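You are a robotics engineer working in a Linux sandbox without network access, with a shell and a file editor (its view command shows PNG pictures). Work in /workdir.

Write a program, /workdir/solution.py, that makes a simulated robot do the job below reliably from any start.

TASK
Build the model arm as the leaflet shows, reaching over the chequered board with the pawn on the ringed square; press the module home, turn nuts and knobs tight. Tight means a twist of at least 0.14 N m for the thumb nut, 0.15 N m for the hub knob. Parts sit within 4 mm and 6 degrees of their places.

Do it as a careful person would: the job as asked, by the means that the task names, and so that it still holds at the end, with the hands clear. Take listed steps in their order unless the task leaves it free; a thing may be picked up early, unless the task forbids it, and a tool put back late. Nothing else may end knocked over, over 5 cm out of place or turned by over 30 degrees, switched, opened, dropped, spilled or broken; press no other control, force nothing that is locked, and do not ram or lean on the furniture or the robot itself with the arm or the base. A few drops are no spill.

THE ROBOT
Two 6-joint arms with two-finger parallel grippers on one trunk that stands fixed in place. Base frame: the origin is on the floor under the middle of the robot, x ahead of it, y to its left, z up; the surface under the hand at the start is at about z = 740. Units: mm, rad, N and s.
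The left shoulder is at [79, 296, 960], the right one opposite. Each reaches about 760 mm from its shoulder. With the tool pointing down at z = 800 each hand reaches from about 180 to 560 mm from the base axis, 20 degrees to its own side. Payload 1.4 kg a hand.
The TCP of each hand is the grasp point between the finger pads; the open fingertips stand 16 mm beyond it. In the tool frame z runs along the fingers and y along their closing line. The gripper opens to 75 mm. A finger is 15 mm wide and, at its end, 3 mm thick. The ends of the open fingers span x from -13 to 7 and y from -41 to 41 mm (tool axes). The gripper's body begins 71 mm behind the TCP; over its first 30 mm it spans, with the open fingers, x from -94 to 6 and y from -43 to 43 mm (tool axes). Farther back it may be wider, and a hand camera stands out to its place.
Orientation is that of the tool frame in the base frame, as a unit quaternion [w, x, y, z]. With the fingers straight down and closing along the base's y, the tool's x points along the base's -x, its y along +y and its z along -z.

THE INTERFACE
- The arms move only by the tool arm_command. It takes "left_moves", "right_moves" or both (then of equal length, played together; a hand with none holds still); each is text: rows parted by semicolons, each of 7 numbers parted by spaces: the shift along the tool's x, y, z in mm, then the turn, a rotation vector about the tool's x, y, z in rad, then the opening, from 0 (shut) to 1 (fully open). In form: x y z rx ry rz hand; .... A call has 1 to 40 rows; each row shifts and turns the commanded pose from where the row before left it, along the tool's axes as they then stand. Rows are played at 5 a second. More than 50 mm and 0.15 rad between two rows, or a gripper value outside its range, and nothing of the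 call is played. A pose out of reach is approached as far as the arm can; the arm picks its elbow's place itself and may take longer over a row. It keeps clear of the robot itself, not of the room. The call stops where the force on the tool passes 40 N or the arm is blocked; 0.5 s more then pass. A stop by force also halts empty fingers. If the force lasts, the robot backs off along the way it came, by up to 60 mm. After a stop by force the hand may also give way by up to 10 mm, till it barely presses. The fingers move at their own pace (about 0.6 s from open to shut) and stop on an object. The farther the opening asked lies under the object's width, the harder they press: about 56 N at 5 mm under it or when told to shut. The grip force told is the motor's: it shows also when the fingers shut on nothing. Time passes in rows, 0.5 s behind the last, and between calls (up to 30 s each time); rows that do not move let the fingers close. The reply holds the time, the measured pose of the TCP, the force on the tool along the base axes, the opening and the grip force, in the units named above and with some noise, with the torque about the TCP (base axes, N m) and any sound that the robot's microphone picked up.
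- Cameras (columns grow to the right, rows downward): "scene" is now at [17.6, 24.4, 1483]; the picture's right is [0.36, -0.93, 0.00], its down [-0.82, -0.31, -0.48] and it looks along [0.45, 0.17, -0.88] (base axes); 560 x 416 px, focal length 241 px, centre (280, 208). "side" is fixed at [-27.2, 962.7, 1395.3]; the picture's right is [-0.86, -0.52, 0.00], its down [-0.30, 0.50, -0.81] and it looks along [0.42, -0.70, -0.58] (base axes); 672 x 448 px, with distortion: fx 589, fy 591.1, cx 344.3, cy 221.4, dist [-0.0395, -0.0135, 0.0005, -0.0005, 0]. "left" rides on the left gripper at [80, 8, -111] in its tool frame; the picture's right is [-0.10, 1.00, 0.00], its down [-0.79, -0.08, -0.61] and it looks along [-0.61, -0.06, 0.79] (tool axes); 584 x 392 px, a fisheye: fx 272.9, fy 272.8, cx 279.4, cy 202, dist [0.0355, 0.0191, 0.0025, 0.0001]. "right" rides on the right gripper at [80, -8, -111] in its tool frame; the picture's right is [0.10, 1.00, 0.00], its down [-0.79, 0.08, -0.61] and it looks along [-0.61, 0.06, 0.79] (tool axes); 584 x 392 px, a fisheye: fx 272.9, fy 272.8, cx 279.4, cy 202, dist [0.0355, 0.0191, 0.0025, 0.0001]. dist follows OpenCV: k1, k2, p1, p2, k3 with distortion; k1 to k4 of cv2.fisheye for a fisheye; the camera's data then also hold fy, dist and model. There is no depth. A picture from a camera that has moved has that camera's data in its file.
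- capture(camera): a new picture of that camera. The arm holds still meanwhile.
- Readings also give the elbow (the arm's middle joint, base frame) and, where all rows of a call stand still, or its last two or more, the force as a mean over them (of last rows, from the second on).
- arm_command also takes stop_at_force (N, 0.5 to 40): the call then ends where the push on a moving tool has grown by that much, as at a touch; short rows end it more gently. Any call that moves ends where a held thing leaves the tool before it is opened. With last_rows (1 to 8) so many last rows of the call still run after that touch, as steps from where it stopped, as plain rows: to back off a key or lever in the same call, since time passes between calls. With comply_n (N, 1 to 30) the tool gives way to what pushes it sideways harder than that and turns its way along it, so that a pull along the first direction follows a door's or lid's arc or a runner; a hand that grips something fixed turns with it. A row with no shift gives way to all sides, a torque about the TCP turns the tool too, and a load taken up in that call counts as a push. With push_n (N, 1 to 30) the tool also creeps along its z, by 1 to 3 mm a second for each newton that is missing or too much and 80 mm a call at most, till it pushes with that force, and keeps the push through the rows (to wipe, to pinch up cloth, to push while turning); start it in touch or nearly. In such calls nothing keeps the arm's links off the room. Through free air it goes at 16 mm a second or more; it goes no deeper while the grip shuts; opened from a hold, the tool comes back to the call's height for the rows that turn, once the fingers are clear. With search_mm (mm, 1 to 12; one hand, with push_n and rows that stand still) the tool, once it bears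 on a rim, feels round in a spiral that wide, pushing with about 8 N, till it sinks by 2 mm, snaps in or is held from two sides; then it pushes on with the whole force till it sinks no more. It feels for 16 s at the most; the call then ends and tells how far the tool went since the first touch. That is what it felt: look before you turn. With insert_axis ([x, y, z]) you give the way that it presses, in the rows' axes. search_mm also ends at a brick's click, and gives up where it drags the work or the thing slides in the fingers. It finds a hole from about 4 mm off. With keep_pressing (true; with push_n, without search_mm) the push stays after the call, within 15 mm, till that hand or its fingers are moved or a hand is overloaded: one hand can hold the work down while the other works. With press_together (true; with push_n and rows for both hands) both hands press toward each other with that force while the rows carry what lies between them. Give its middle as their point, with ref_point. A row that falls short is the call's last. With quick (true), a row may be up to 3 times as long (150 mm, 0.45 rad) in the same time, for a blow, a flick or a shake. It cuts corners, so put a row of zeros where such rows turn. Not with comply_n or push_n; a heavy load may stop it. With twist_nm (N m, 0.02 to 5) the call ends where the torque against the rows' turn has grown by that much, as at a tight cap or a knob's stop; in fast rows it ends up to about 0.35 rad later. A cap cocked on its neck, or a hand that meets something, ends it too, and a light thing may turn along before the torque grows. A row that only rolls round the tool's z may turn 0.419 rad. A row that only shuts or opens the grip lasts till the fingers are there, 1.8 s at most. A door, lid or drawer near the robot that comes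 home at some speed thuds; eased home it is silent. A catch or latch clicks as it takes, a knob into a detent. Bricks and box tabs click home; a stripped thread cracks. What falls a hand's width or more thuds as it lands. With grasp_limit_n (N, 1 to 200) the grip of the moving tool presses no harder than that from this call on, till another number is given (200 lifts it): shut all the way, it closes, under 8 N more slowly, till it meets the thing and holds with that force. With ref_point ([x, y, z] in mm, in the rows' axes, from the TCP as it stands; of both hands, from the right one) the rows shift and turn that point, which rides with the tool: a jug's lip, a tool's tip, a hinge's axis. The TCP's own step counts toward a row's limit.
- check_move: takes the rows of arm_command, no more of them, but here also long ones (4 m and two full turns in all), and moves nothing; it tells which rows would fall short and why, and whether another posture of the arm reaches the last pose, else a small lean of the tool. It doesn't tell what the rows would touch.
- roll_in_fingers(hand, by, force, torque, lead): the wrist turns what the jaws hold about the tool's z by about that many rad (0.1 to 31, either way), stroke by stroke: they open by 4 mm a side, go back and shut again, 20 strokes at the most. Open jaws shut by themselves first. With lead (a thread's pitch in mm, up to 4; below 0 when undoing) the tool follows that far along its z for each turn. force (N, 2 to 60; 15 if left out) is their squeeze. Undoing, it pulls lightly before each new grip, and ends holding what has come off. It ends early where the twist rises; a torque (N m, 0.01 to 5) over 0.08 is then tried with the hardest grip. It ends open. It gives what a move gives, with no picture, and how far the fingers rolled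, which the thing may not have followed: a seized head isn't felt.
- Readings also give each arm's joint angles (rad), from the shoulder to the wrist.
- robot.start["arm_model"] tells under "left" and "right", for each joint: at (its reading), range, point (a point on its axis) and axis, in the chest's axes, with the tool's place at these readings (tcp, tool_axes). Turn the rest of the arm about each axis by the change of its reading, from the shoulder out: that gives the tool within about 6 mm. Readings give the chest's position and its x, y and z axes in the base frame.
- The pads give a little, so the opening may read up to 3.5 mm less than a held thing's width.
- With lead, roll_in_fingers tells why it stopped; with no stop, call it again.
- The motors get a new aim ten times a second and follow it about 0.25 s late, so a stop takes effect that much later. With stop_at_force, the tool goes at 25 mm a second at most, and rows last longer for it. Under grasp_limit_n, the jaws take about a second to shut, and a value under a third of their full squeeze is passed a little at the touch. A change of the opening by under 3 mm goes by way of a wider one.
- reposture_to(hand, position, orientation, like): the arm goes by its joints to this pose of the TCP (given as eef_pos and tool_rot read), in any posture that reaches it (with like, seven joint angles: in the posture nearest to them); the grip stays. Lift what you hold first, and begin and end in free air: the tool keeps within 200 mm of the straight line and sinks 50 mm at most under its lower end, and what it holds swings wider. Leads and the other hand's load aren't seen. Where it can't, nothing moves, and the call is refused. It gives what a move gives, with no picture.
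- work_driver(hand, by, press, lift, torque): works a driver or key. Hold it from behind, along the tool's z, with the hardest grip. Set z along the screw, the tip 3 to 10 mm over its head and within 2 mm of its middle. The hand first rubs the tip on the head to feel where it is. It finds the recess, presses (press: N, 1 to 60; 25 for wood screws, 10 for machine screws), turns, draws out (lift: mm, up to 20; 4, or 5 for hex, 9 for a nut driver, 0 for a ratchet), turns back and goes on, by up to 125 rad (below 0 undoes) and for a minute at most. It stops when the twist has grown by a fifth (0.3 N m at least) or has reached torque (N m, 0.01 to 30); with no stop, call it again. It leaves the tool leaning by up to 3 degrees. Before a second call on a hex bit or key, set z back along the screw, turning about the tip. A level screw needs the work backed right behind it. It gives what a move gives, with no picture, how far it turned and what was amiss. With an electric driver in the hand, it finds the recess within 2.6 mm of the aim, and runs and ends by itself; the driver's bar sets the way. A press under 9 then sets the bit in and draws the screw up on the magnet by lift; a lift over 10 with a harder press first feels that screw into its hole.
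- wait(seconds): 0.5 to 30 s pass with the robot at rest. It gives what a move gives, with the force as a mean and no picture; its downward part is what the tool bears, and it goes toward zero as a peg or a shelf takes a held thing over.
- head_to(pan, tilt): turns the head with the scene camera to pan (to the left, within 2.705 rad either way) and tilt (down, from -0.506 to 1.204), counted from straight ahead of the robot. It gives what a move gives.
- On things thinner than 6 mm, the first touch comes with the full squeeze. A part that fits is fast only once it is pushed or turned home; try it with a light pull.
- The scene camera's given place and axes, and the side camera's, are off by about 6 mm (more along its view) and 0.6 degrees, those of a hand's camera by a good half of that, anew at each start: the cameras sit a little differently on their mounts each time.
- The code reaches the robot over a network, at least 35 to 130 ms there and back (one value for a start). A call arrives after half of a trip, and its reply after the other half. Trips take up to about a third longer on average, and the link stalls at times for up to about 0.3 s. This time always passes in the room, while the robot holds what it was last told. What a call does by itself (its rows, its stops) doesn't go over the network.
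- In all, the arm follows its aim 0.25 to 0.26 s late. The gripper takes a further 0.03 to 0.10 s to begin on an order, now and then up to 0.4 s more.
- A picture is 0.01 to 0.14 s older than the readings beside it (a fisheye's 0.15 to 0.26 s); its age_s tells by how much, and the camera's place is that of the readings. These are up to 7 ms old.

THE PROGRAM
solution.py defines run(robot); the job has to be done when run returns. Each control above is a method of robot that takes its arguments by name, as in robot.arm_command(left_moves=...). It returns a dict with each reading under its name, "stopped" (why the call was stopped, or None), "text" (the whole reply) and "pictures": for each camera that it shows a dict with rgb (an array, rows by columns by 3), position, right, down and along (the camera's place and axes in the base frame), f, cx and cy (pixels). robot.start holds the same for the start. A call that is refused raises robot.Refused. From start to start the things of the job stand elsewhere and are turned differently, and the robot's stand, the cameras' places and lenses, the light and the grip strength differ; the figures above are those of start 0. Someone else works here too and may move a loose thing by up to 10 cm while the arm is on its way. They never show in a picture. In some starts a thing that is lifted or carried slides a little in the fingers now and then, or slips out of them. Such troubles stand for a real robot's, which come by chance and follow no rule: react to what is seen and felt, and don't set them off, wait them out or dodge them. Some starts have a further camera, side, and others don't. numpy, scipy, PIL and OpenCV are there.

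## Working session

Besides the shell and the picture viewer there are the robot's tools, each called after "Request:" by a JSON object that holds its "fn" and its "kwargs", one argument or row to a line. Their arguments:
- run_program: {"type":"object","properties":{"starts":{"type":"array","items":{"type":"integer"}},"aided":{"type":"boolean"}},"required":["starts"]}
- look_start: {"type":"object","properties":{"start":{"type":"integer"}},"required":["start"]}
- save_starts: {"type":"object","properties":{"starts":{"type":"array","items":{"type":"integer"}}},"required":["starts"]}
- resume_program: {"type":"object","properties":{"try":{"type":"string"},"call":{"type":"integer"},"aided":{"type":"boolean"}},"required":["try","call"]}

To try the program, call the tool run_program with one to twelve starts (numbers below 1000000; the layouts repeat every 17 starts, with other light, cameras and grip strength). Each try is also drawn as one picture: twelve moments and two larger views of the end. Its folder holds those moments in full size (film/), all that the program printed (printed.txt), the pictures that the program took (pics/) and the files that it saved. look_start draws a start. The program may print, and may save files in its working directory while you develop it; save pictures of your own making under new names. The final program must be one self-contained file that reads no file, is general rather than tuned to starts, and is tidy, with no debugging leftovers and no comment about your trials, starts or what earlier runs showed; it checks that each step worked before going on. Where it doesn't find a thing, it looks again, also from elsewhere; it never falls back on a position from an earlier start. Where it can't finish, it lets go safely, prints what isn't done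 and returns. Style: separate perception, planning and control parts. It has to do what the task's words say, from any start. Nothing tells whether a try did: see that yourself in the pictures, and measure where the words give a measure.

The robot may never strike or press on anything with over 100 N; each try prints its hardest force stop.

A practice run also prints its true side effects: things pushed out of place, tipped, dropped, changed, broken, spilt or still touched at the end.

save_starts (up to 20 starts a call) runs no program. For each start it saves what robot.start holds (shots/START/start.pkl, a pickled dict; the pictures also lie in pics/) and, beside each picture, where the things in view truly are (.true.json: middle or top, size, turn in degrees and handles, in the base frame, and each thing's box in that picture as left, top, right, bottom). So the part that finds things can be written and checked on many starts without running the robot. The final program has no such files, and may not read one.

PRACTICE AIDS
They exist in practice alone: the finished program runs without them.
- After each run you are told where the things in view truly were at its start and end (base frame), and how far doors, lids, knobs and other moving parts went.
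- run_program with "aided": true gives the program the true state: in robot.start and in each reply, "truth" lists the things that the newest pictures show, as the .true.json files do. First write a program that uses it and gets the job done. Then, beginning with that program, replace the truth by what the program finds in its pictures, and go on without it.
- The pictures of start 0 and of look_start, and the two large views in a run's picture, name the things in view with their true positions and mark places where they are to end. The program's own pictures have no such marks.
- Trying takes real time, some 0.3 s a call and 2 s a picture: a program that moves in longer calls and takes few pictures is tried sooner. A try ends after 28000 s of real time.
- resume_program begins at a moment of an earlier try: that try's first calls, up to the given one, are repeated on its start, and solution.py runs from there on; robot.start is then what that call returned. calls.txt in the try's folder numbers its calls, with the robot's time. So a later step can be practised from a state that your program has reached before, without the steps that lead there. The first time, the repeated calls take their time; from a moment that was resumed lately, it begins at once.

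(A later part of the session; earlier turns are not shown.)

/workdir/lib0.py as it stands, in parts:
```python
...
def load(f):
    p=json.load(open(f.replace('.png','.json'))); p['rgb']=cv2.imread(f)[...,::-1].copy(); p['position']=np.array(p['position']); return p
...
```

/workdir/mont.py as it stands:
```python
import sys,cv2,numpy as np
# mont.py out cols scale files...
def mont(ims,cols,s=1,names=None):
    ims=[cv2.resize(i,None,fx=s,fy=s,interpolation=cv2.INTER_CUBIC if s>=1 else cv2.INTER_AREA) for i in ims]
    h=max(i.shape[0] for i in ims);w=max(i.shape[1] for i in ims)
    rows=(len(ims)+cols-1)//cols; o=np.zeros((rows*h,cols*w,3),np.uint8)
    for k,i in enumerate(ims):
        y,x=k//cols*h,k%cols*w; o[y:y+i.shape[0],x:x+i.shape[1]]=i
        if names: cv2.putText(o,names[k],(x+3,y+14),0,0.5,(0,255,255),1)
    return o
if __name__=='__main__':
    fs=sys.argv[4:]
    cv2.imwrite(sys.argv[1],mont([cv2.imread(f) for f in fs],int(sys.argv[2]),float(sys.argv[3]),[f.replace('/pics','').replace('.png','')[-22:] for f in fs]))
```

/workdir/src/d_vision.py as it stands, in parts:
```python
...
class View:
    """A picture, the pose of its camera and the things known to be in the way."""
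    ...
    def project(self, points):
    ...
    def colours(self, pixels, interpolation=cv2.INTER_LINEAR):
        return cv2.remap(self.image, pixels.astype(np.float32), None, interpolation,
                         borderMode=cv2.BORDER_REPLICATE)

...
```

```bash
cd /workdir && cat src/f_kinematics.py dev.py lib0.py t6.py
```

```text
# =============================================================================
# Planning: what an arm can reach
# =============================================================================

MOVING_JOINTS = [0, 1, 3, 4, 5, 6]
LINK_MASSES = np.array([1.4, 1.0, 0.45, 0.4, 0.7])
LEAST_ELBOW_BEND = 0.3


class Kinematics:
    """One arm: a turntable, three pitch joints, a sideways wrist joint and a roll joint."""

    def __init__(self, model, chest):
        self.rest = np.array(model["at"])[MOVING_JOINTS]
        self.limits = np.array(model["range"])[MOVING_JOINTS]
        self.limits[2, 0] = max(self.limits[2, 0], LEAST_ELBOW_BEND)
        self.points = transform(chest, np.array(model["point"])[MOVING_JOINTS])
        self.axes = unit(np.array(model["axis"])[MOVING_JOINTS]) @ chest[:3, :3].T
        self.tool = chest @ make_pose(model["tcp"], orthonormal(np.transpose(model["tool_axes"])))
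        self.base = self.points[0]
        wrist = self.points[5] + self.axes[5] * ((self.points[4] - self.points[5]) @ self.axes[5])
        self.wrist = transform(inverse(self.tool), wrist)
        self.shoulder = np.array([norm((self.points[1] - self.base)[:2]), self.points[1, 2]])
        self.lengths = norm(np.diff(np.vstack([self.points[1:4], wrist]), axis=0))
        self.rest_angles = self._angles(self.tool)
        self.signs = np.sign([wrap(self._angles(self.forward(self.rest + step)) - self.rest_angles)[i]
                              for i, step in enumerate(0.02 * np.eye(6))])

    def chain(self, joints):
        """A point on each joint's axis, the axes, and the tool's pose."""
        motion, points, axes = np.eye(4), [], []
        for point, axis, angle in zip(self.points, self.axes, joints - self.rest):
            points.append(transform(motion, point))
            axes.append(motion[:3, :3] @ axis)
            motion = turned(motion, axes[-1] * angle, points[-1])
        return np.array(points), np.array(axes), motion @ self.tool

    def forward(self, joints):
        return self.chain(joints)[2]

    def jacobian_and_load(self, joints):
        """The tool's step per rad of each joint, and the torque (N m) of gravity on each."""
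        points, axes, tool = self.chain(joints)
        middles = np.vstack([(points[1:3] + points[2:4]) / 2, points[4:], points[5] + 30 * tool[:3, 2]])
        weights = np.outer(LINK_MASSES, -9.81e-3 * UP)
        load = [0.0] + [np.cross(middles[i - 1:] - points[i], weights[i - 1:]).sum(0) @ axes[i]
                        for i in range(1, 6)]
        return np.c_[np.cross(axes, tool[:3, 3] - points), axes].T, np.array(load)

    def _angles(self, poses):
        """The arm's geometric angles at tool poses; NaN beyond its reach."""
        wrist = poses[..., :3, :3] @ self.wrist + poses[..., :3, 3]
        offset = (wrist - self.base) * (1, 1, 0)
        out = unit(offset)
        aside = np.cross(UP, out)
        finger, closing = poses[..., :3, 2], poses[..., :3, 1]
        pitch = np.arctan2(finger[..., 2], (finger * out).sum(-1))
        swing = np.arcsin((finger * aside).sum(-1).clip(-1, 1))
        roll = np.arctan2((np.cross(aside, closing) * finger).sum(-1), (aside * closing).sum(-1))
        upper, fore, hand = self.lengths
        ahead = norm(offset) - self.shoulder[0] - hand * np.cos(pitch)
        above = wrist[..., 2] - self.shoulder[1] - hand * np.sin(pitch)
        cosine = (ahead ** 2 + above ** 2 - upper ** 2 - fore ** 2) / (2 * upper * fore)
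        bend = np.where(np.abs(cosine) < 1, np.arccos(np.clip(cosine, -1, 1)), np.nan)
        lift = np.arctan2(above, ahead) + np.arctan2(fore * np.sin(bend), upper + fore * np.cos(bend))
        return np.stack([np.arctan2(out[..., 1], out[..., 0]), lift, bend,
                         pitch - lift + bend, swing, roll], -1)

    def joints(self, poses):
        return self.rest + self.signs * (self._angles(np.asarray(poses)) - self.rest_angles)

    def margin(self, poses):
        """How far the joint nearest to its end is from it; negative out of reach."""
        joints = self.joints(poses)
        room = np.minimum(joints - self.limits[:, 0], self.limits[:, 1] - joints).min(-1)
        return np.nan_to_num(room, nan=-1.0)

    def bearing(self, point):
        return np.arctan2(point[1] - self.base[1], point[0] - self.base[0])
import glob,pickle,os,sys,time,json
os.environ.setdefault('OPENBLAS_NUM_THREADS','1')
for _f in sorted(glob.glob('/workdir/src/*.py')): exec(compile(open(_f).read(),_f,'exec'))
from mont import mont
np.set_printoptions(suppress=True,precision=2,linewidth=170)
def shots(f):
    o=[];h=open(f,'rb')
    while True:
        try:o.append(pickle.load(h))
        except Exception: return o
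def overlay(view,shapes,others=None,size=500,pad=12,gamma=0.7,box_=None):
    others=others or Shape()
    px=[view.visible_edges(s,others)[1] for s in shapes]; a=np.concatenate(px)
    if len(a)==0: a=np.array([[0,0],[583,391.]])
    c=(a.min(0)+a.max(0))/2; h=(a.max(0)-a.min(0)).max()/2+pad
    if box_ is not None: c,h=np.array(box_[:2],float),box_[2]
    s=size/(2*h); M=np.array([[s,0,size/2-s*c[0]],[0,s,size/2-s*c[1]]])
    im=cv2.warpAffine(view.image,M,(size,size),flags=cv2.INTER_CUBIC)
    im=np.ascontiguousarray((255*(im.clip(0,255)/255)**gamma).astype(np.uint8)[...,::-1])
    for p,col in zip(px,[(0,255,0),(255,0,255),(255,255,0),(0,0,255)]*9):
        for u in p@M[:,:2].T+M[:,2]: cv2.circle(im,tuple(np.rint(u*16).astype(int)),12,col,-1,cv2.LINE_AA,4)
    return im
def sv(step): return np.r_[step[:3],step[3:]/DEG].round(2)
import numpy as np, time, pickle, json, cv2
from scipy.spatial.transform import Rotation as Rot
def unit(v): v=np.asarray(v,float); return v/np.linalg.norm(v)
def q2R(q): return Rot.from_quat([q[1],q[2],q[3],q[0]]).as_matrix()
def rv(v): return Rot.from_rotvec(v).as_matrix()
def lg(R): return Rot.from_matrix(R).as_rotvec()
DOWN=np.diag([-1.,1,-1])
def camR(p):
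    M=np.array([p['right'],p['down'],p['along']],float).T
    u,_,vt=np.linalg.svd(M); return u@vt
def ray(p,uv):
    uv=np.asarray(uv,float).reshape(-1,1,2)
    K=np.array([[p['f'],0,p['cx']],[0,p.get('fy',p['f']),p['cy']],[0,0,1]])
    if p.get('model')=='fisheye': n=cv2.fisheye.undistortPoints(uv,K,np.array(p['dist'],float))
    else: n=cv2.undistortPoints(uv,K,np.array(p.get('dist',[0]*5),float))
    n=np.c_[n.reshape(-1,2),np.ones(len(n))]; d=n@camR(p).T
    return d/np.linalg.norm(d,axis=1)[:,None]
def onz(p,uv,z):
    d=ray(p,uv); o=np.array(p['position']); return o+d*((z-o[2])/d[:,2])[:,None]
def tri(obs):
    A=np.zeros((3,3));b=np.zeros(3)
    for p,uv in obs:
        d=ray(p,uv)[0]; M=np.eye(3)-np.outer(d,d); A+=M; b+=M@p['position']
    return np.linalg.solve(A,b)
class Kin:
    def __init__(s,m,chest):
        k=[0,1,3,4,5,6]
        s.at=np.array(m['at'])[k]; s.rng=np.array(m['range'])[k]; s.pt=np.array(m['point'])[k]+chest; s.ax=np.array([unit(m['axis'][i]) for i in k])
        s.tcp=np.array(m['tcp'])+chest; s.R=np.array(m['tool_axes']).T
    def fk(s,q):
        R=np.eye(3);t=np.zeros(3);P=[];A=[]
        for i in range(6):
            P.append(R@s.pt[i]+t);A.append(R@s.ax[i])
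            Ri=rv(s.ax[i]*(q[i]-s.at[i])); t=t+R@(s.pt[i]-Ri@s.pt[i]); R=R@Ri
        p=R@s.tcp+t
        J=np.array([np.r_[np.cross(a,p-c),a] for a,c in zip(A,P)]).T
        return p,R@s.R,J
    def ik(s,p,R,q=None):
        q=s.at.copy() if q is None else np.array(q,float)
        W=np.array([1,1,1,200,200,200.])
        for _ in range(60):
            pp,RR,J=s.fk(q); e=np.r_[p-pp,lg(R@RR.T)]*W; J=J*W[:,None]
            if np.linalg.norm(e)<0.05: break
            d=np.linalg.solve(J.T@J+25*np.eye(6),J.T@e); d*=min(1,0.4/np.abs(d).max())
            q=np.clip(q+d,s.rng[:,0],s.rng[:,1])
        return q,np.linalg.norm(e)
class Arm:
    def __init__(s,robot,side):
        s.r=robot;s.side=side;s.last=robot.start
        s.p=np.array(robot.start[side+'_eef_pos']);s.R=q2R(robot.start[side+'_tool_rot']);s.g=1.0
        s.kin=Kin(robot.start['arm_model'][side],np.array(robot.start['chest position'])); s.logf=open('log.txt','a'); s.shots=[]
    def get(s,k): return np.array(s.last[s.side+'_'+k])
    def goto(s,p,R=None,g=None,step=45,settle=1,**kw):
        R=s.R if R is None else R; g=s.g if g is None else g
        p=np.asarray(p,float); w=lg(s.R.T@R); n=int(max(1,np.ceil(np.linalg.norm(p-s.p)/step),np.ceil(np.linalg.norm(w)/0.14)))
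        rows=[]
        for i in range(n):
            Ri=s.R@rv(w*i/n); rows.append(np.r_[Ri.T@(p-s.p)/n,w/n,g])
        rows+=[np.r_[np.zeros(6),g]]*settle
        for i in range(0,len(rows),40):
            s.last=s.r.arm_command(**{s.side+'_moves':';'.join(' '.join('%.5f'%v for v in r) for r in rows[i:i+40])},**kw)
        s.p,s.R,s.g=p,R,g
        print(s.side,'t',s.last['t'],'cmd',p.round(1),'err',(s.get('eef_pos')-p).round(1),np.degrees(lg(q2R(s.get('tool_rot'))@R.T)).round(1),'F',s.get('force'),'q',s.get('joint angles'),s.last['stopped'],[l for l in s.last['text'].split('\n') if not l.startswith(('left_','right_','chest','head','t:','left joints','right joints'))],flush=True,file=s.logf)
        if np.linalg.norm(s.get('eef_pos')-p)>20: s.p,s.R=s.get('eef_pos'),q2R(s.get('tool_rot'))
        return s.last
    def cap(s,tag=''):
        p=s.r.capture(camera=s.side)['pictures'][s.side]; p['tag']=tag; p['side']=s.side; p['read']={k:v for k,v in s.last.items() if k not in('pictures','text')}
        pickle.dump(p,open('shots.pkl','ab')); return p
    def q(s): return s.get('joint angles')[[0,1,3,4,5,6]]
    def ok(s,p,R):
        q,e=s.kin.ik(np.asarray(p,float),R,s.q()); return e<1 and (q>s.kin.rng[:,0]+0.05).all() and (q<s.kin.rng[:,1]-0.05).all() and q[2]>0.45
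def tool(yaw=0,pitch=0,roll=0):
    # yaw about base z; pitch>0 swings the fingers forward (away from the camera side)
    return rv([0,0,np.radians(yaw)])@rv([0,-np.radians(pitch),0])@rv([np.radians(roll),0,0])@DOWN
def load(f):
    p=json.load(open(f.replace('.png','.json'))); p['rgb']=cv2.imread(f)[...,::-1].copy(); p['position']=np.array(p['position']); return p
def projc(p,X):
    X=np.asarray(X,float); r=np.hypot(X[...,0],X[...,1])+1e-12
    if p.get('model')=='fisheye':
        t=np.arctan2(r,X[...,2]); k=p['dist']; t2=t*t; s=t*(1+t2*(k[0]+t2*(k[1]+t2*(k[2]+t2*k[3]))))/r
    else:
        s=1/X[...,2]
        if 'dist' in p: r2=(r*s)**2; s=s*(1+p['dist'][0]*r2+p['dist'][1]*r2*r2)
    return np.stack([p['cx']+p['f']*s*X[...,0],p['cy']+p.get('fy',p['f'])*s*X[...,1]],-1)
def proj(p,X): return projc(p,(np.asarray(X)-p['position'])@camR(p))
def plane(p,o,ex,ey,w,h,s):
    u,v=np.meshgrid(np.arange(int(w*s))/s,np.arange(int(h*s))/s)
    m=proj(p,np.asarray(o)+u[...,None]*np.asarray(ex)+v[...,None]*np.asarray(ey)).astype(np.float32)
    return cv2.remap(p['rgb'],m[...,0],m[...,1],cv2.INTER_LANCZOS4)

def shots(f):
    o=[];h=open(f,'rb')
    while True:
        try:o.append(pickle.load(h))
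        except EOFError: return o
def view(p,c,size,n=360):
    d=unit(np.asarray(c)-p['position']); ex=np.cross(d,[0,0,1.]); ex=unit(ex); ey=np.cross(d,ex)
    return plane(p,np.asarray(c)-(ex+ey)*size/2,ex,ey,size,size,n/size)[...,::-1]
from calib import *
from scipy.optimize import least_squares
st=pickle.load(open('runs/005_start0/start.pkl','rb')); S=shots('runs/005_start0/shots.pkl')
K={s:Kinematics(st['arm_model'][s],make_pose(st['chest position'])) for s in SIDES}
W=Belief(K)
B=box(0,0,309.4,189.4,0,17.5,0.5)+chequer(67,-11,18.1,18)+rectangle(67,-11,18.1,157.6,157.6,1,1)+pocket(-100.4,47.3,41.6,21.6,3.1,18,37.8)+joined(cylinder(-90.3,47.3+k*33,11.6,18,53.5) for k in(-1,1))
def feed(r,s): 
    q=np.array(r[s+'_joint angles'])[MOVING_JOINTS]; W.arm_moved(s,make_pose(r[s+'_eef_pos'],K[s].forward(q)[:3,:3]),q)
for s in SIDES:
    feed(st,s); v=View(st['pictures'][s]); T=W.tool(s); sh=finger_outline(75)
    i0=best_starts(v,sh,[shifted(T,v.pose[:3,2]*d) for d in np.arange(-10,11,2)],disc(7,.5,v.pose[:3,:2].T),Shape())[0]
    f=refine([v],sh,T,spread(3,.3),start=i0)
    W.put(s+'cam',T@inverse(f.pose)@v.pose,spread(.01,.01),s,s); W.loosen([s+'cam'],spread(.5,.3),T[:3,3])
W.put('b',level_pose(446,176,740,-88*DEG),spread([.3,.3,.01],[.01,.01,.3]))
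V={}
for rep in range(2):
  for i,p in enumerate(S):
    s=p['side']; feed(p['read'],s); v=View(p,W.pose(s+'cam')); v.hand=hand_shape(75).at(W.tool(s))
    d=W.doubt('b',s+'cam')+spread(.15,.05); T=W.pose('b')
    sts=[T]+(best_starts(v,B,[stepped(T,np.r_[0,0,0,0,0,a*DEG]) for a in (-2,0,2)],disc(14,1.5),Shape(),1) if d[0,0]>4 else [])
    f=max((refine([v],B,T,d,start=x,reaches=(5,3,2,1.5)) for x in sts),key=lambda f:f.support)
    if f.support>.6 and f.samples>120:
        W.learn('b',s+'cam',d,f.pose,f.covariance)
        if rep==0: print(i,round(f.support,2),sv(step_between(T,f.pose)).round(1),end='; ')
    V[i]=(p['tag'],W.pose(s+'cam'),W.tool(s))
pickle.dump(V,open('v/views0.pkl','wb'))
```

```bash
cd /workdir && cat t7.py calib.py; cat solution.py
```

```text
from calib import *
st=pickle.load(open('runs/005_start0/start.pkl','rb')); S=shots('runs/005_start0/shots.pkl'); VV=pickle.load(open('v/views0.pkl','rb'))
ALL=[]
for i,p in enumerate(S):
    v=View(p,VV[i][1]); v.hand=hand_shape(75).at(VV[i][2]); ALL.append(v)
T={}
for t in st['truth']: T.setdefault(t['name'],[]).append(level_pose(*t['centre'][:2],t['foot_top_z'][0],t['yaw']*DEG))
T.update(nut=[level_pose(532,388,740)],module=[level_pose(264,312,740,0)],knob=[level_pose(296,-233,740)])
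T['servo']=T['shoulder servo']+T['elbow servo']; T['stand']=[raised(T['model gripper'][0],-8)]
M={
'servo':('box(0,0,L,W,0,H)+box(0,0,TL,TW,t0,t1)+cylinder(sx,0,bd,H,bh)+box(sx,0,q,q,bh,qh)+pin(sx,0,ud,qh,uh)+joined(circle(a,b,t1,rd) for a,b in four(ra,rb))',dict(L=40,W=20,H=37,TL=54,TW=18,t0=27,t1=29.5,sx=10,bd=15,bh=44,q=7,qh=52,ud=5,uh=72,rd=4,ra=24,rb=5),0),
'upper arm':('box(c,0,L,W,0,H,rounding=4)+pocket(px,0,pl,pw,pt,H,ph)+hole(0,0,H,d0)+joined(hole(a,b,H,d1) for a,b in four(e,e))+cylinder(wx,0,wd,H,wh)+pin(wx,0,ud,wh,uh)',dict(c=34,L=220,W=30,H=7,px=120,pl=41.5,pw=21.5,pt=3,ph=25,d0=6,d1=5,e=8.5,wx=-60,wd=28,wh=10,ud=7,uh=47),-34),
'forearm':('box(c,0,L,W,0,H,rounding=4)+pocket(px,0,pl,pw,pt,H,ph)+pocket(qx,0,ql,qw,qt,H,qh)+hole(0,0,H,d0)+joined(hole(a,b,H,d1) for a,b in four(e,e))',dict(c=20,L=162,W=28,H=7,px=85,pl=23,pw=17,pt=3,ph=18,qx=-45,ql=24.5,qw=13.5,qt=2.5,qh=18,d0=6,d1=5,e=8.5),-20),
'driver board':('box(0,0,L,W,0,H,rounding=2)+joined(hole(a,b,H,d1) for a,b in four(ea,eb))+box(hx,hy,hl,hw,H,hh)+box(tx,ty,tl,tw,H,th)+cylinder(cx,cy,cd,H,ch)',dict(L=62,W=42,H=2,d1=5,ea=26,eb=16,hx=9,hy=0,hl=15,hw=7.5,hh=8,tx=-25,ty=0,tl=9,tw=18,th=14,cx=-11,cy=12,cd=8,ch=15),0),
'clamp bar':('box(0,0,W,L,0,H,rounding=5)+hole(0,0,H,d0)+hole(0,e,H,d1)+hole(0,-e,H,d1)',dict(W=25,L=88,H=7,d0=17,e=33,d1=6.4),0),
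'servo horn':('cylinder(0,0,D,0,H)+rectangle(0,0,H,q,q,2)+joined(pin(a,b,d,H,h) for a,b in four(e,e))',dict(D=34,H=9,q=8,d=4,h=15,e=8.5),0),
'counterweight':('cylinder(0,0,D,0,H)+hole(0,0,H,d)',dict(D=30,H=15,d=8),0),
'nut':('cylinder(0,0,D,0,H)+hole(0,0,H,d)',dict(D=22,H=12,d=5),0),
'knob':('cylinder(0,0,D,0,H)+hole(0,0,H,d)',dict(D=25,H=15,d=5),0),
'module':('box(0,0,L,W,h,H)+box(0,0,l,v,0,h)+rectangle(px,0,H,pl,pw)',dict(L=24,W=15,h=5,H=17,l=22,v=13,px=0,pl=15,pw=10),0),
'battery pack':('box(0,0,W,L,0,H)+line((-15,b,H),(15,b,H))+line((-15,-b,H),(15,-b,H))',dict(W=32,L=58,H=19,b=11.5),0),
'push rod':('box(0,0,L,W,0,H,rounding=3)+hole(e,0,H,d)+hole(-e,0,H,d)',dict(L=142,W=12,H=7,e=65,d=5.4),0),
'finger servo':('box(0,0,L,W,0,H)+cylinder(x,0,D,H,h)+pin(x,0,d,h,u)',dict(L=23,W=12,H=22,x=0,D=10,h=25,d=4,u=37),0),
'model gripper':('box(0,0,L,W,b,H)+box(0,0,l,v,55,b)+cylinder(x,0,D,H,h)+pin(x,0,d,h,u)',dict(L=28,W=22,b=75,H=87,l=21,v=15,x=0,D=10,h=90,d=4,u=102),0),
'stand':('box(0,0,L,W,0,H)+box(0,0,l,v,H,h)+rectangle(0,0,h,a,b)+block(0,0,28,22,83,95)+block(0,0,21,15,50,85)',dict(L=60,W=60,H=8,l=40,v=34,h=58,a=24,b=18),0),
'model pawn':('cone(0,0,0,a,D,D)+circle(0,0,0.5,D)+circle(0,0,a,D)+cone(0,0,a+1,b,e,f)+cylinder(0,0,g,b,b+1.5,.5)+cone(0,0,c,h,k,k)+circle(0,0,h,k)',dict(D=14,a=3,b=15,e=10,f=6,g=9.5,c=19,h=22.5,k=9),0),
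}
ims=[]
for name in sys.argv[1:] or M:
    src,par,dx=M[name]; sh=eval(src,{**globals(),**par}); V=[];P=[]
    for T0 in T[name]:
        T0=T0@level_pose(dx); c=transform(T0,sh.middle)
        vs=[v for v in ALL if norm(v.eye-c)<(215 if name!='push rod' else 260) and v.contains(v.project(c),25) and not v.hand.hides(c[None],v.eye,5)[0]]
        if name in('nut','knob','module'):
            T0=best_starts(vs[0],sh,[T0@level_pose(yaw=a*DEG) for a in range(0,180,6)],disc(10,.7),Shape())[0]
        T0=refine(vs,sh,T0,spread([2,2,.01],[.01,.01,3]),reaches=(5,4,3,2)).pose
        V+=vs;P+=[T0]*len(vs)
    print(name,len(V),end=': ')
    sh,P,par,sup=calib(src,par,V,P,[spread([.5,.5,.35],[.1,.1,.3])]*len(V),iters=(4,3,3,2,2,1.5,1.5))
    o=np.argsort([norm(v.eye-T0[:3,3])+ (v.eye[2]-740) for v,T0 in zip(V,P)])
    ims.append(overlay(V[o[0]],[sh.at(P[o[0]])],size=400,pad=8))
cv2.imwrite('v/a.png',mont(ims,4))
from dev import *
import re
from scipy.spatial import cKDTree
def calib(src,par,views,poses,covs,others=Shape(),iters=(4,3,2,1.5,1.5),sig=2.0,priors=None,minsup=0.3):
    """src: expression in the names of par; each view has its own pose."""
    names=list(par); x=np.array([par[k] for k in names],float); x0=x.copy(); poses=list(poses); priors=priors or list(poses)
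    mk=lambda x,w=75: eval(src,{**globals(),'w':w,**dict(zip(names,x))})
    for reach in iters:
        made={w:(mk(x,w),[mk(x+1e-4*e,w) for e in np.eye(len(x))]) for w in set(getattr(v,'w',75) for v in views)}
        H=np.eye(len(x))/sig**2; g=H@(x0-x); sup=[]
        for i,v in enumerate(views):
            sh,pert=made[getattr(v,'w',75)]
            o=others[i] if isinstance(others,list) else others
            f=refine([v],sh,priors[i],covs[i],o,start=poses[i],reaches=(reach,)); poses[i]=T=f.pose; sup.append(f.support)
            if f.support<minsup and reach<3: continue
            local,n,pl,cl,w=match_edges(v,sh,T,o,reach)
            if not len(local): continue
            eye=transform(inverse(T),v.eye); E=sh.edges_from(eye)[:,:3]; idx=cKDTree(E).query(local)[1]
            P=transform(T,local); err=pl-(v.project(P)*n).sum(1); r=np.einsum('nij,nj->ni',v.pixel_rates(P),n)
            A=np.c_[r,np.cross(P-T[:3,3],r)]; Bm=np.zeros((len(P),len(x)))
            for k,s in enumerate(pert):
                E2=s.edges_from(eye)[:,:3]
                if len(E2)==len(E): Bm[:,k]=(((E2-E)[idx]/1e-4)@T[:3,:3].T*r).sum(1)
            tr=w*cl/(1+(err/(0.4*reach))**2)**1.5/EDGE_SIGMA**2
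            K=np.linalg.inv(covs[i]); AA=A.T@(A*tr[:,None])+K; AB=A.T@(Bm*tr[:,None])
            H+=Bm.T@(Bm*tr[:,None])-AB.T@np.linalg.solve(AA,AB); g+=Bm.T@(tr*err)-AB.T@np.linalg.solve(AA,A.T@(tr*err)+K@step_between(T,priors[i]))
        x=x+np.linalg.solve(H,g)
    sd=np.sqrt(np.diag(np.linalg.inv(H)))
    print(' '.join('%s=%.2f(%.2f)'%a for a in zip(names,x,sd)),'| support',np.round(np.percentile(sup,[0,50,100]),2))
    return mk(x),poses,dict(zip(names,x)),sup
import sys,os; sys.path.insert(0,'/workdir')
from lib0 import *
def run(robot):
    n=int(os.getcwd().split('start')[-1])//17
    pickle.dump(robot.start,open('start.pkl','wb'))
    print(n,time.time())
    L=Arm(robot,'left');R=Arm(robot,'right')
    T={}
    for t in robot.start['truth']: T.setdefault(t['name'],t)
    c=np.array(T['chequered baseboard']['centre']); c[2]=755
    off=np.r_[c[:2]-[446,176],0]
    home={'left':[250,450,950],'right':[250,-400,950]}
    R.goto(home['right'],DOWN); L.goto(home['left'],DOWN)
    rng=np.random.default_rng(n)
    if n==0:
        parts={k:np.r_[t['centre'][:2],t['foot_top_z'][1]] for k,t in T.items() if 'base' not in k}
        parts.update(nut=np.array([522,381,752.]),module=np.array([255,306,756.]),knob=np.array([288,-240,755.]),pocket=np.array([487,283,814.]),pins=np.array([392,270,770.]))
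        for A in (L,R):
            for k,p in sorted(parts.items(),key=lambda a:-abs(a[1][1])):
                if (p[1]>50)!=(A is L): continue
                az=np.degrees(np.arctan2(p[1]-(300 if A is L else -300),p[0]-60))
                first=True
                for yaw,pitch in ((-100,0),(-35,0),(0,35),(35,0),(100,0)):
                    for lean in (0,10,20,30):
                        Rt=rv(np.radians(lean)*np.array([np.sin(np.radians(az)),-np.cos(np.radians(az)),0]))@tool(az+yaw,pitch)
                        q=p+[0,0,38]-Rt[:,0]*[1,1,0]*40
                        q[2]=max(q[2],800)
                        for k2,p2 in parts.items():
                            if np.linalg.norm(p2[:2]-p[:2])<125: q[2]=max(q[2],p2[2]+35)
                        if A.ok(q,Rt): break
                    else: continue
                    if first: A.goto(np.r_[A.p[:2],885]); A.goto(np.r_[q[:2],885],Rt); first=False
                    A.goto(q,Rt,settle=3); A.cap(k)
            A.goto(np.r_[A.p[:2],885]);A.goto(home[A.side],DOWN)
    if n==1:
        for A in (L,R):
            k=0
            while k<26:
                Rt=tool(rng.uniform(-110,110)+(-20 if A is L else 45),rng.uniform(-20,30),rng.uniform(-20,20))
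                q=c+np.r_[rng.uniform(-150,100),rng.uniform(-150,150),rng.uniform(145,220)]
                cam=q+Rt@[80,0,-111]; d=Rt.T@unit(c-cam)
                if not A.ok(q,Rt) or d@unit([-.3,0,.95])<0.9 or np.linalg.norm(lg(Rt.T@A.R))>1.5: continue
                A.goto(q,Rt,settle=3); A.cap('board'); k+=1
            A.goto(home[A.side],DOWN)
    if n==2:
        p=np.array([450,330,880.]); L.goto(p,DOWN)
        for i in range(3): L.goto(p,settle=4)
        for ax in range(3):
            for d in (1,1,1,1,1,1,-1,-1,-1,-1,-1,-1,-1,-1):
                p=p+np.eye(3)[ax]*d; L.goto(p,settle=0)
            L.goto(p,settle=10)
        a=np.array([688.6,357,740])+off;b=np.array([663,-64,740])+off;up=unit([132,-8,267]);ex=unit(b-a);nn=np.cross(ex,up); nn*=np.sign(nn[2])
        for A,us in ((L,[110,175,240]),(R,[240,305,370])):
            A.goto([450,A.p[1]*0.6,950],tool(0,45))
            for v in (215,135,50):
                for u in us:
                    done=False
                    for dist in (178,190,205,220,240):
                        for yaw in ((0,-15,-30) if A is L else (0,15,30)):
                            Rt=tool(yaw,48); q=a+ex*u+up*v+nn*dist-Rt@np.array([80,0,-111])
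                            if not done and A.ok(q,Rt) and (A is L or q[2]>860): A.goto(q,Rt); A.cap('leaflet %d %d'%(u,v)); done=True
            A.goto([450,A.p[1],960],tool(0,45));A.goto(home[A.side],DOWN)
        # the left hand as the right camera sees it
        R.goto([380,-60,960],tool(90,70))
        for yaw,g in ((-100,1),(-45,1),(0,1),(0,0),(45,0),(-90,0),(-90,0.3)):
            L.goto([380,60,900],tool(yaw),g=g,settle=4); R.last=L.last; R.cap('hand'); L.cap('own')
    print(time.time())
```

View /workdir/start0/pics/000_scene.png

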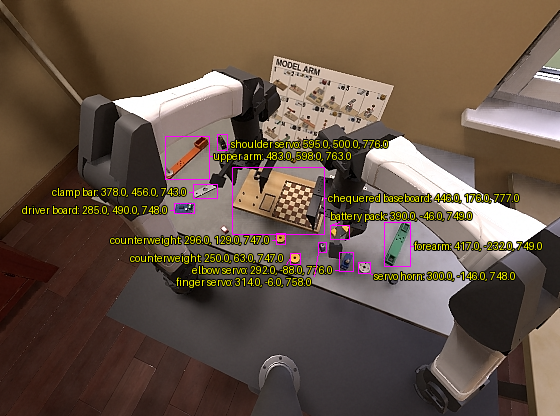

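View /workdir/v/a.png

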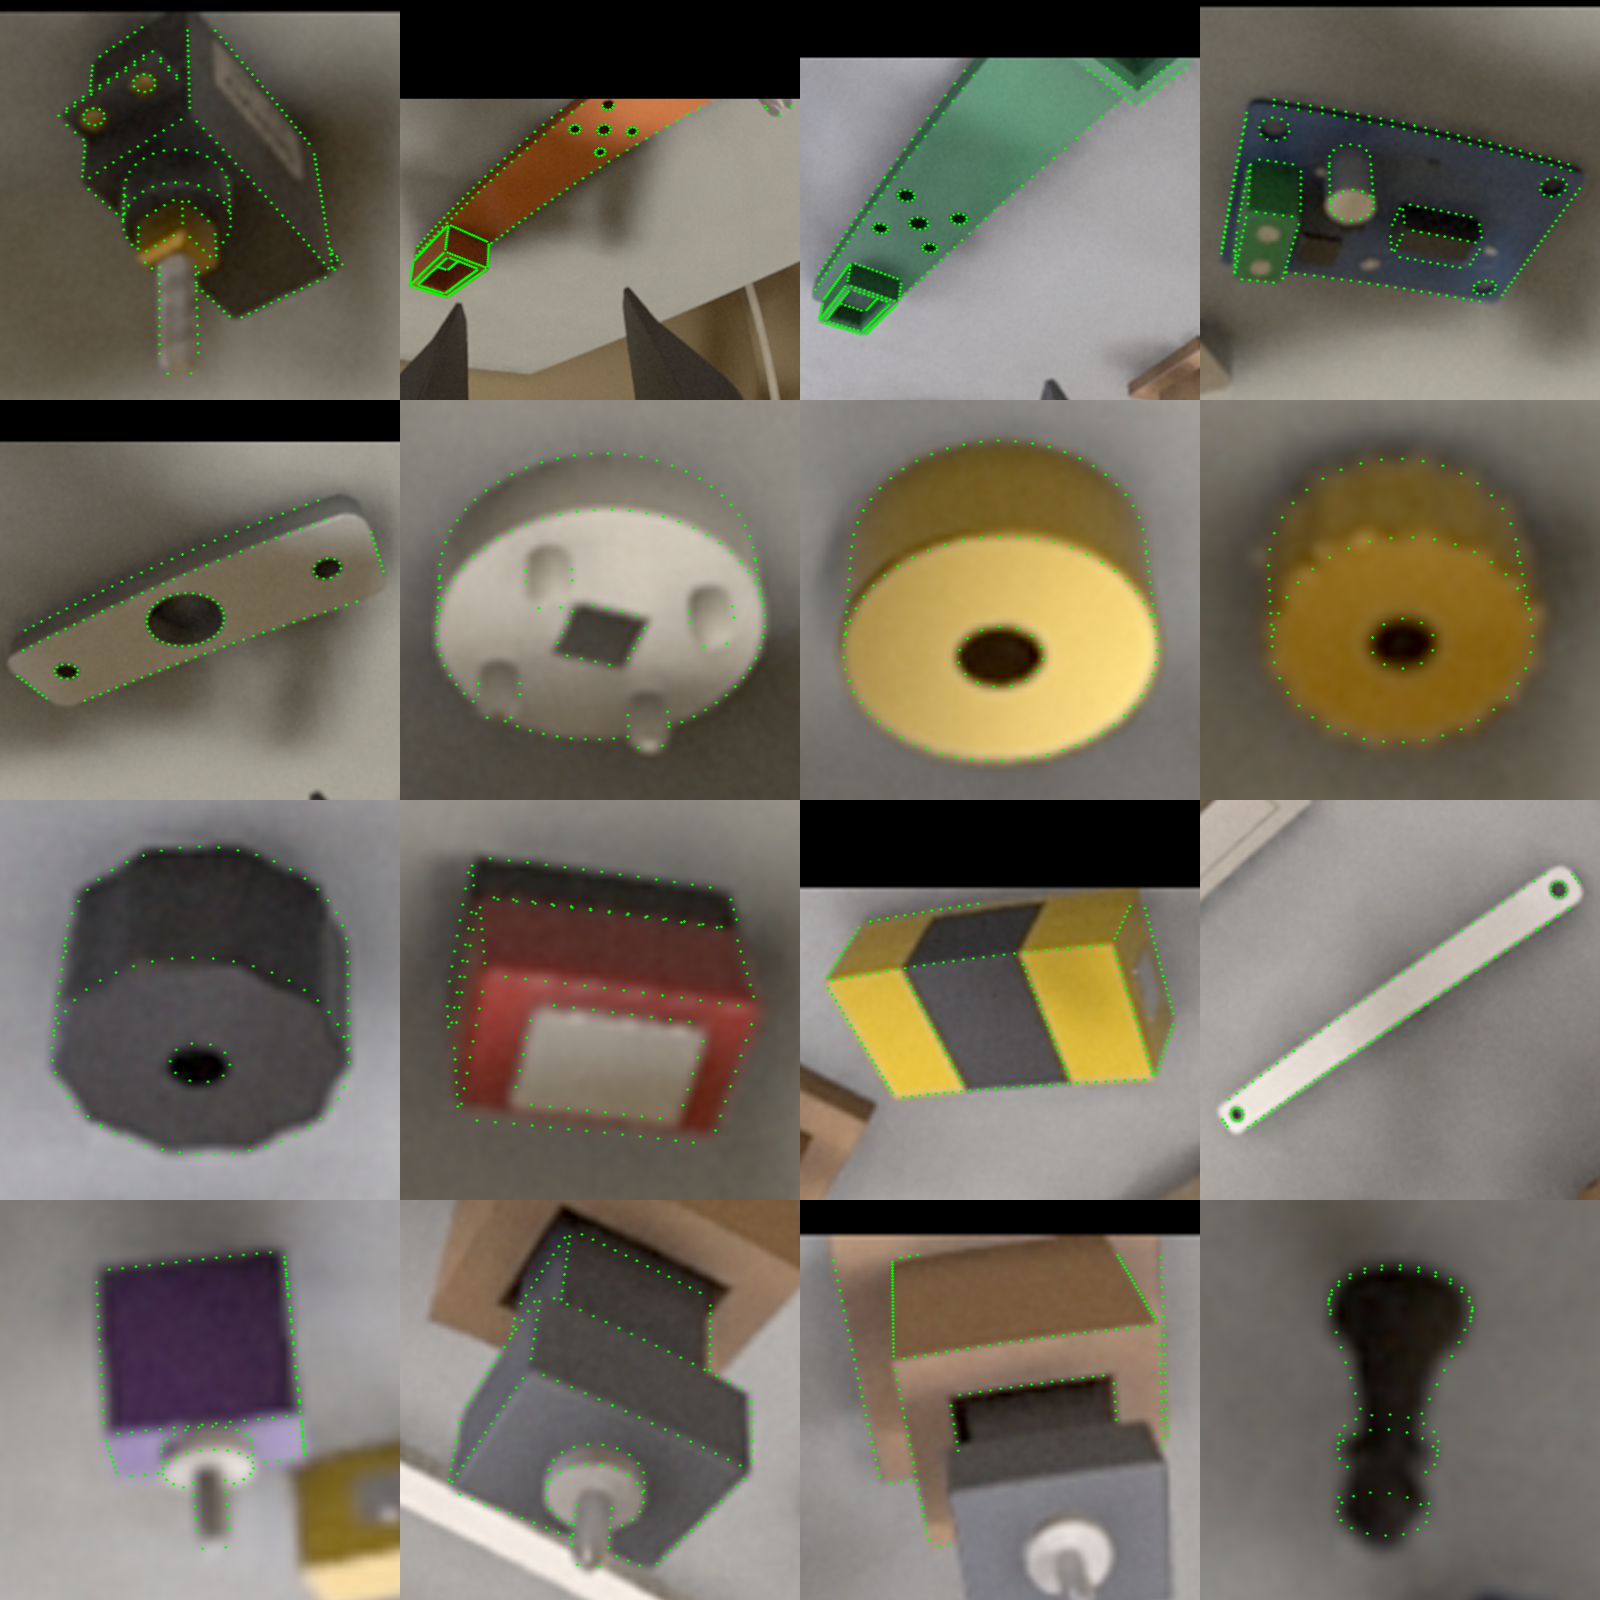

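```bash
cd /workdir && ls v shots/0 shots/0/pics && python3 -c "
import pickle
st=pickle.load(open('runs/005_start0/start.pkl','rb'))
for t in st['truth']: print(t)
print(st['arm_model']['left'])
print({k:(v if k!='rgb' else v.shape) for k,v in st['pictures']['scene'].items()})
"
```

```text
shots/0:
pics
start.pkl

shots/0/pics:
000_left.json
000_left.png
000_left.true.json
000_right.json
000_right.png
000_right.true.json
000_scene.json
000_scene.png
000_scene.true.json
000_side.json
000_side.png
000_side.true.json

v:
a.png
b.png
cam17.pkl
p0.png
p1.png
p2.png
p3.png
views0.pkl
{'name': 'chequered baseboard', 'centre': [446.0, 176.0, 777.0], 'size': [310.0, 190.0, 74.0], 'yaw': -88.0, 'tilt': 0, 'foot_top_z': [740.0, 814.0]}
{'name': 'model pawn', 'centre': [247.0, -23.0, 752.0], 'size': [14.0, 14.0, 25.0], 'yaw': -9.0, 'tilt': 0, 'foot_top_z': [740.0, 765.0]}
{'name': 'driver board', 'centre': [285.0, 490.0, 748.0], 'size': [62.0, 42.0, 16.0], 'yaw': 112.0, 'tilt': 0, 'foot_top_z': [740.0, 755.0]}
{'name': 'battery pack', 'centre': [390.0, -46.0, 749.0], 'size': [32.0, 58.0, 19.0], 'yaw': -125.0, 'tilt': 0, 'foot_top_z': [740.0, 759.0]}
{'name': 'shoulder servo', 'centre': [595.0, 500.0, 776.0], 'size': [54.0, 20.0, 72.0], 'yaw': -128.0, 'tilt': 0, 'foot_top_z': [740.0, 812.0]}
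{'name': 'clamp bar', 'centre': [378.0, 456.0, 743.0], 'size': [25.0, 88.0, 7.0], 'yaw': 53.0, 'tilt': 0, 'foot_top_z': [740.0, 747.0]}
{'name': 'servo horn', 'centre': [622.0, 263.0, 748.0], 'size': [34.0, 34.0, 15.0], 'yaw': 150.0, 'tilt': 0, 'foot_top_z': [740.0, 755.0]}
{'name': 'upper arm', 'centre': [483.0, 598.0, 763.0], 'size': [220.0, 31.0, 47.0], 'yaw': -13.0, 'tilt': 0, 'foot_top_z': [740.0, 787.0]}
{'name': 'counterweight', 'centre': [250.0, 63.0, 747.0], 'size': [31.0, 31.0, 15.0], 'yaw': 172.0, 'tilt': 0, 'foot_top_z': [740.0, 755.0]}
{'name': 'counterweight', 'centre': [296.0, 129.0, 747.0], 'size': [31.0, 31.0, 15.0], 'yaw': -37.0, 'tilt': 0, 'foot_top_z': [740.0, 755.0]}
{'name': 'elbow servo', 'centre': [292.0, -88.0, 776.0], 'size': [54.0, 20.0, 72.0], 'yaw': 173.0, 'tilt': 0, 'foot_top_z': [740.0, 812.0]}
{'name': 'servo horn', 'centre': [300.0, -146.0, 748.0], 'size': [34.0, 34.0, 15.0], 'yaw': 38.0, 'tilt': 0, 'foot_top_z': [740.0, 755.0]}
{'name': 'forearm', 'centre': [417.0, -232.0, 749.0], 'size': [162.0, 29.0, 18.0], 'yaw': 167.0, 'tilt': 0, 'foot_top_z': [740.0, 758.0]}
{'name': 'finger servo', 'centre': [314.0, -6.0, 758.0], 'size': [23.0, 12.0, 37.0], 'yaw': -140.0, 'tilt': 0, 'foot_top_z': [740.0, 777.0]}
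{'name': 'model gripper', 'centre': [484.0, -74.0, 799.0], 'size': [28.0, 22.0, 102.0], 'yaw': -84.0, 'tilt': 0, 'foot_top_z': [748.0, 850.0]}
{'name': 'push rod', 'centre': [595.0, -26.0, 743.0], 'size': [142.0, 12.0, 7.0], 'yaw': -93.0, 'tilt': 0, 'foot_top_z': [740.0, 747.0]}
{'at': [0.2241, 0.15464, 0.0, 1.69943, 1.28282, 1.56294, 0.22567], 'range': [[-2.58309, 3.01942], [-1.53589, 2.05949], [0.0, 0.0], [0.03491, 3.05433], [-1.53589, 1.53589], [0.03491, 3.10669], [-2.05949, 2.05949]], 'point': [[60.0, 300.0, -40.9], [79.5, 295.5, 0.0], [79.5, 295.5, 0.0], [119.1, 286.5, 260.9], [364.8, 230.5, 250.0], [403.7, 221.7, 176.2], [365.3, 230.1, 140.7]], 'axis': [[0.0, 0.0, -1.0], [0.2222, 0.975, 0.0], [0.0, 0.0, 0.0], [0.2222, 0.975, 0.0], [0.2222, 0.975, 0.0], [0.975, -0.2222, 0.0049], [-0.003, 0.0087, 1.0]], 'slides': [False, False, False, False, False, False, False], 'tcp': [321.7, 228.9, 9.6], 'tool_axes': [[-1.0, -0.0015, -0.003], [-0.0015, 1.0, -0.0087], [0.003, -0.0087, -1.0]]}
{'position': array([  17.6,   24.4, 1483. ]), 'right': array([ 0.3581, -0.9337,  0.    ]), 'down': array([-0.8184, -0.3139, -0.4814]), 'along': array([ 0.4495,  0.1724, -0.8765]), 'f': 241.1, 'cx': 280.0, 'cy': 208.0, 'age_s': 0.034, 'rgb': (416, 560, 3)}
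```

```bash
cd /workdir && cat mont.py && cat > t8.py <<'EOF'
from dev import *
ims=[]
for n in range(17):
    st=pickle.load(open(f'shots/{n}/start.pkl','rb')); v=View(st['pictures']['scene'])
    X,Y=np.meshgrid(np.arange(1000,100,-3.),np.arange(750,-650,-3.),indexing='ij')
    im=v.colours(v.project(np.dstack([X,Y,X*0+745])),cv2.INTER_CUBIC).clip(0,255)
    im=np.ascontiguousarray((255*(im/255)**.8).astype(np.uint8)[...,::-1]); cv2.putText(im,str(n),(5,20),0,.7,(0,255,255),2); ims.append(im)
cv2.imwrite('v/a.png',mont(ims,4))
EOF
python3 t8.py
```

```text
import sys,cv2,numpy as np
# mont.py out cols scale files...
def mont(ims,cols,s=1,names=None):
    ims=[cv2.resize(i,None,fx=s,fy=s,interpolation=cv2.INTER_CUBIC if s>=1 else cv2.INTER_AREA) for i in ims]
    h=max(i.shape[0] for i in ims);w=max(i.shape[1] for i in ims)
    rows=(len(ims)+cols-1)//cols; o=np.zeros((rows*h,cols*w,3),np.uint8)
    for k,i in enumerate(ims):
        y,x=k//cols*h,k%cols*w; o[y:y+i.shape[0],x:x+i.shape[1]]=i
        if names: cv2.putText(o,names[k],(x+3,y+14),0,0.5,(0,255,255),1)
    return o
if __name__=='__main__':
    fs=sys.argv[4:]
    cv2.imwrite(sys.argv[1],mont([cv2.imread(f) for f in fs],int(sys.argv[2]),float(sys.argv[3]),[f.replace('/pics','').replace('.png','')[-22:] for f in fs]))
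```

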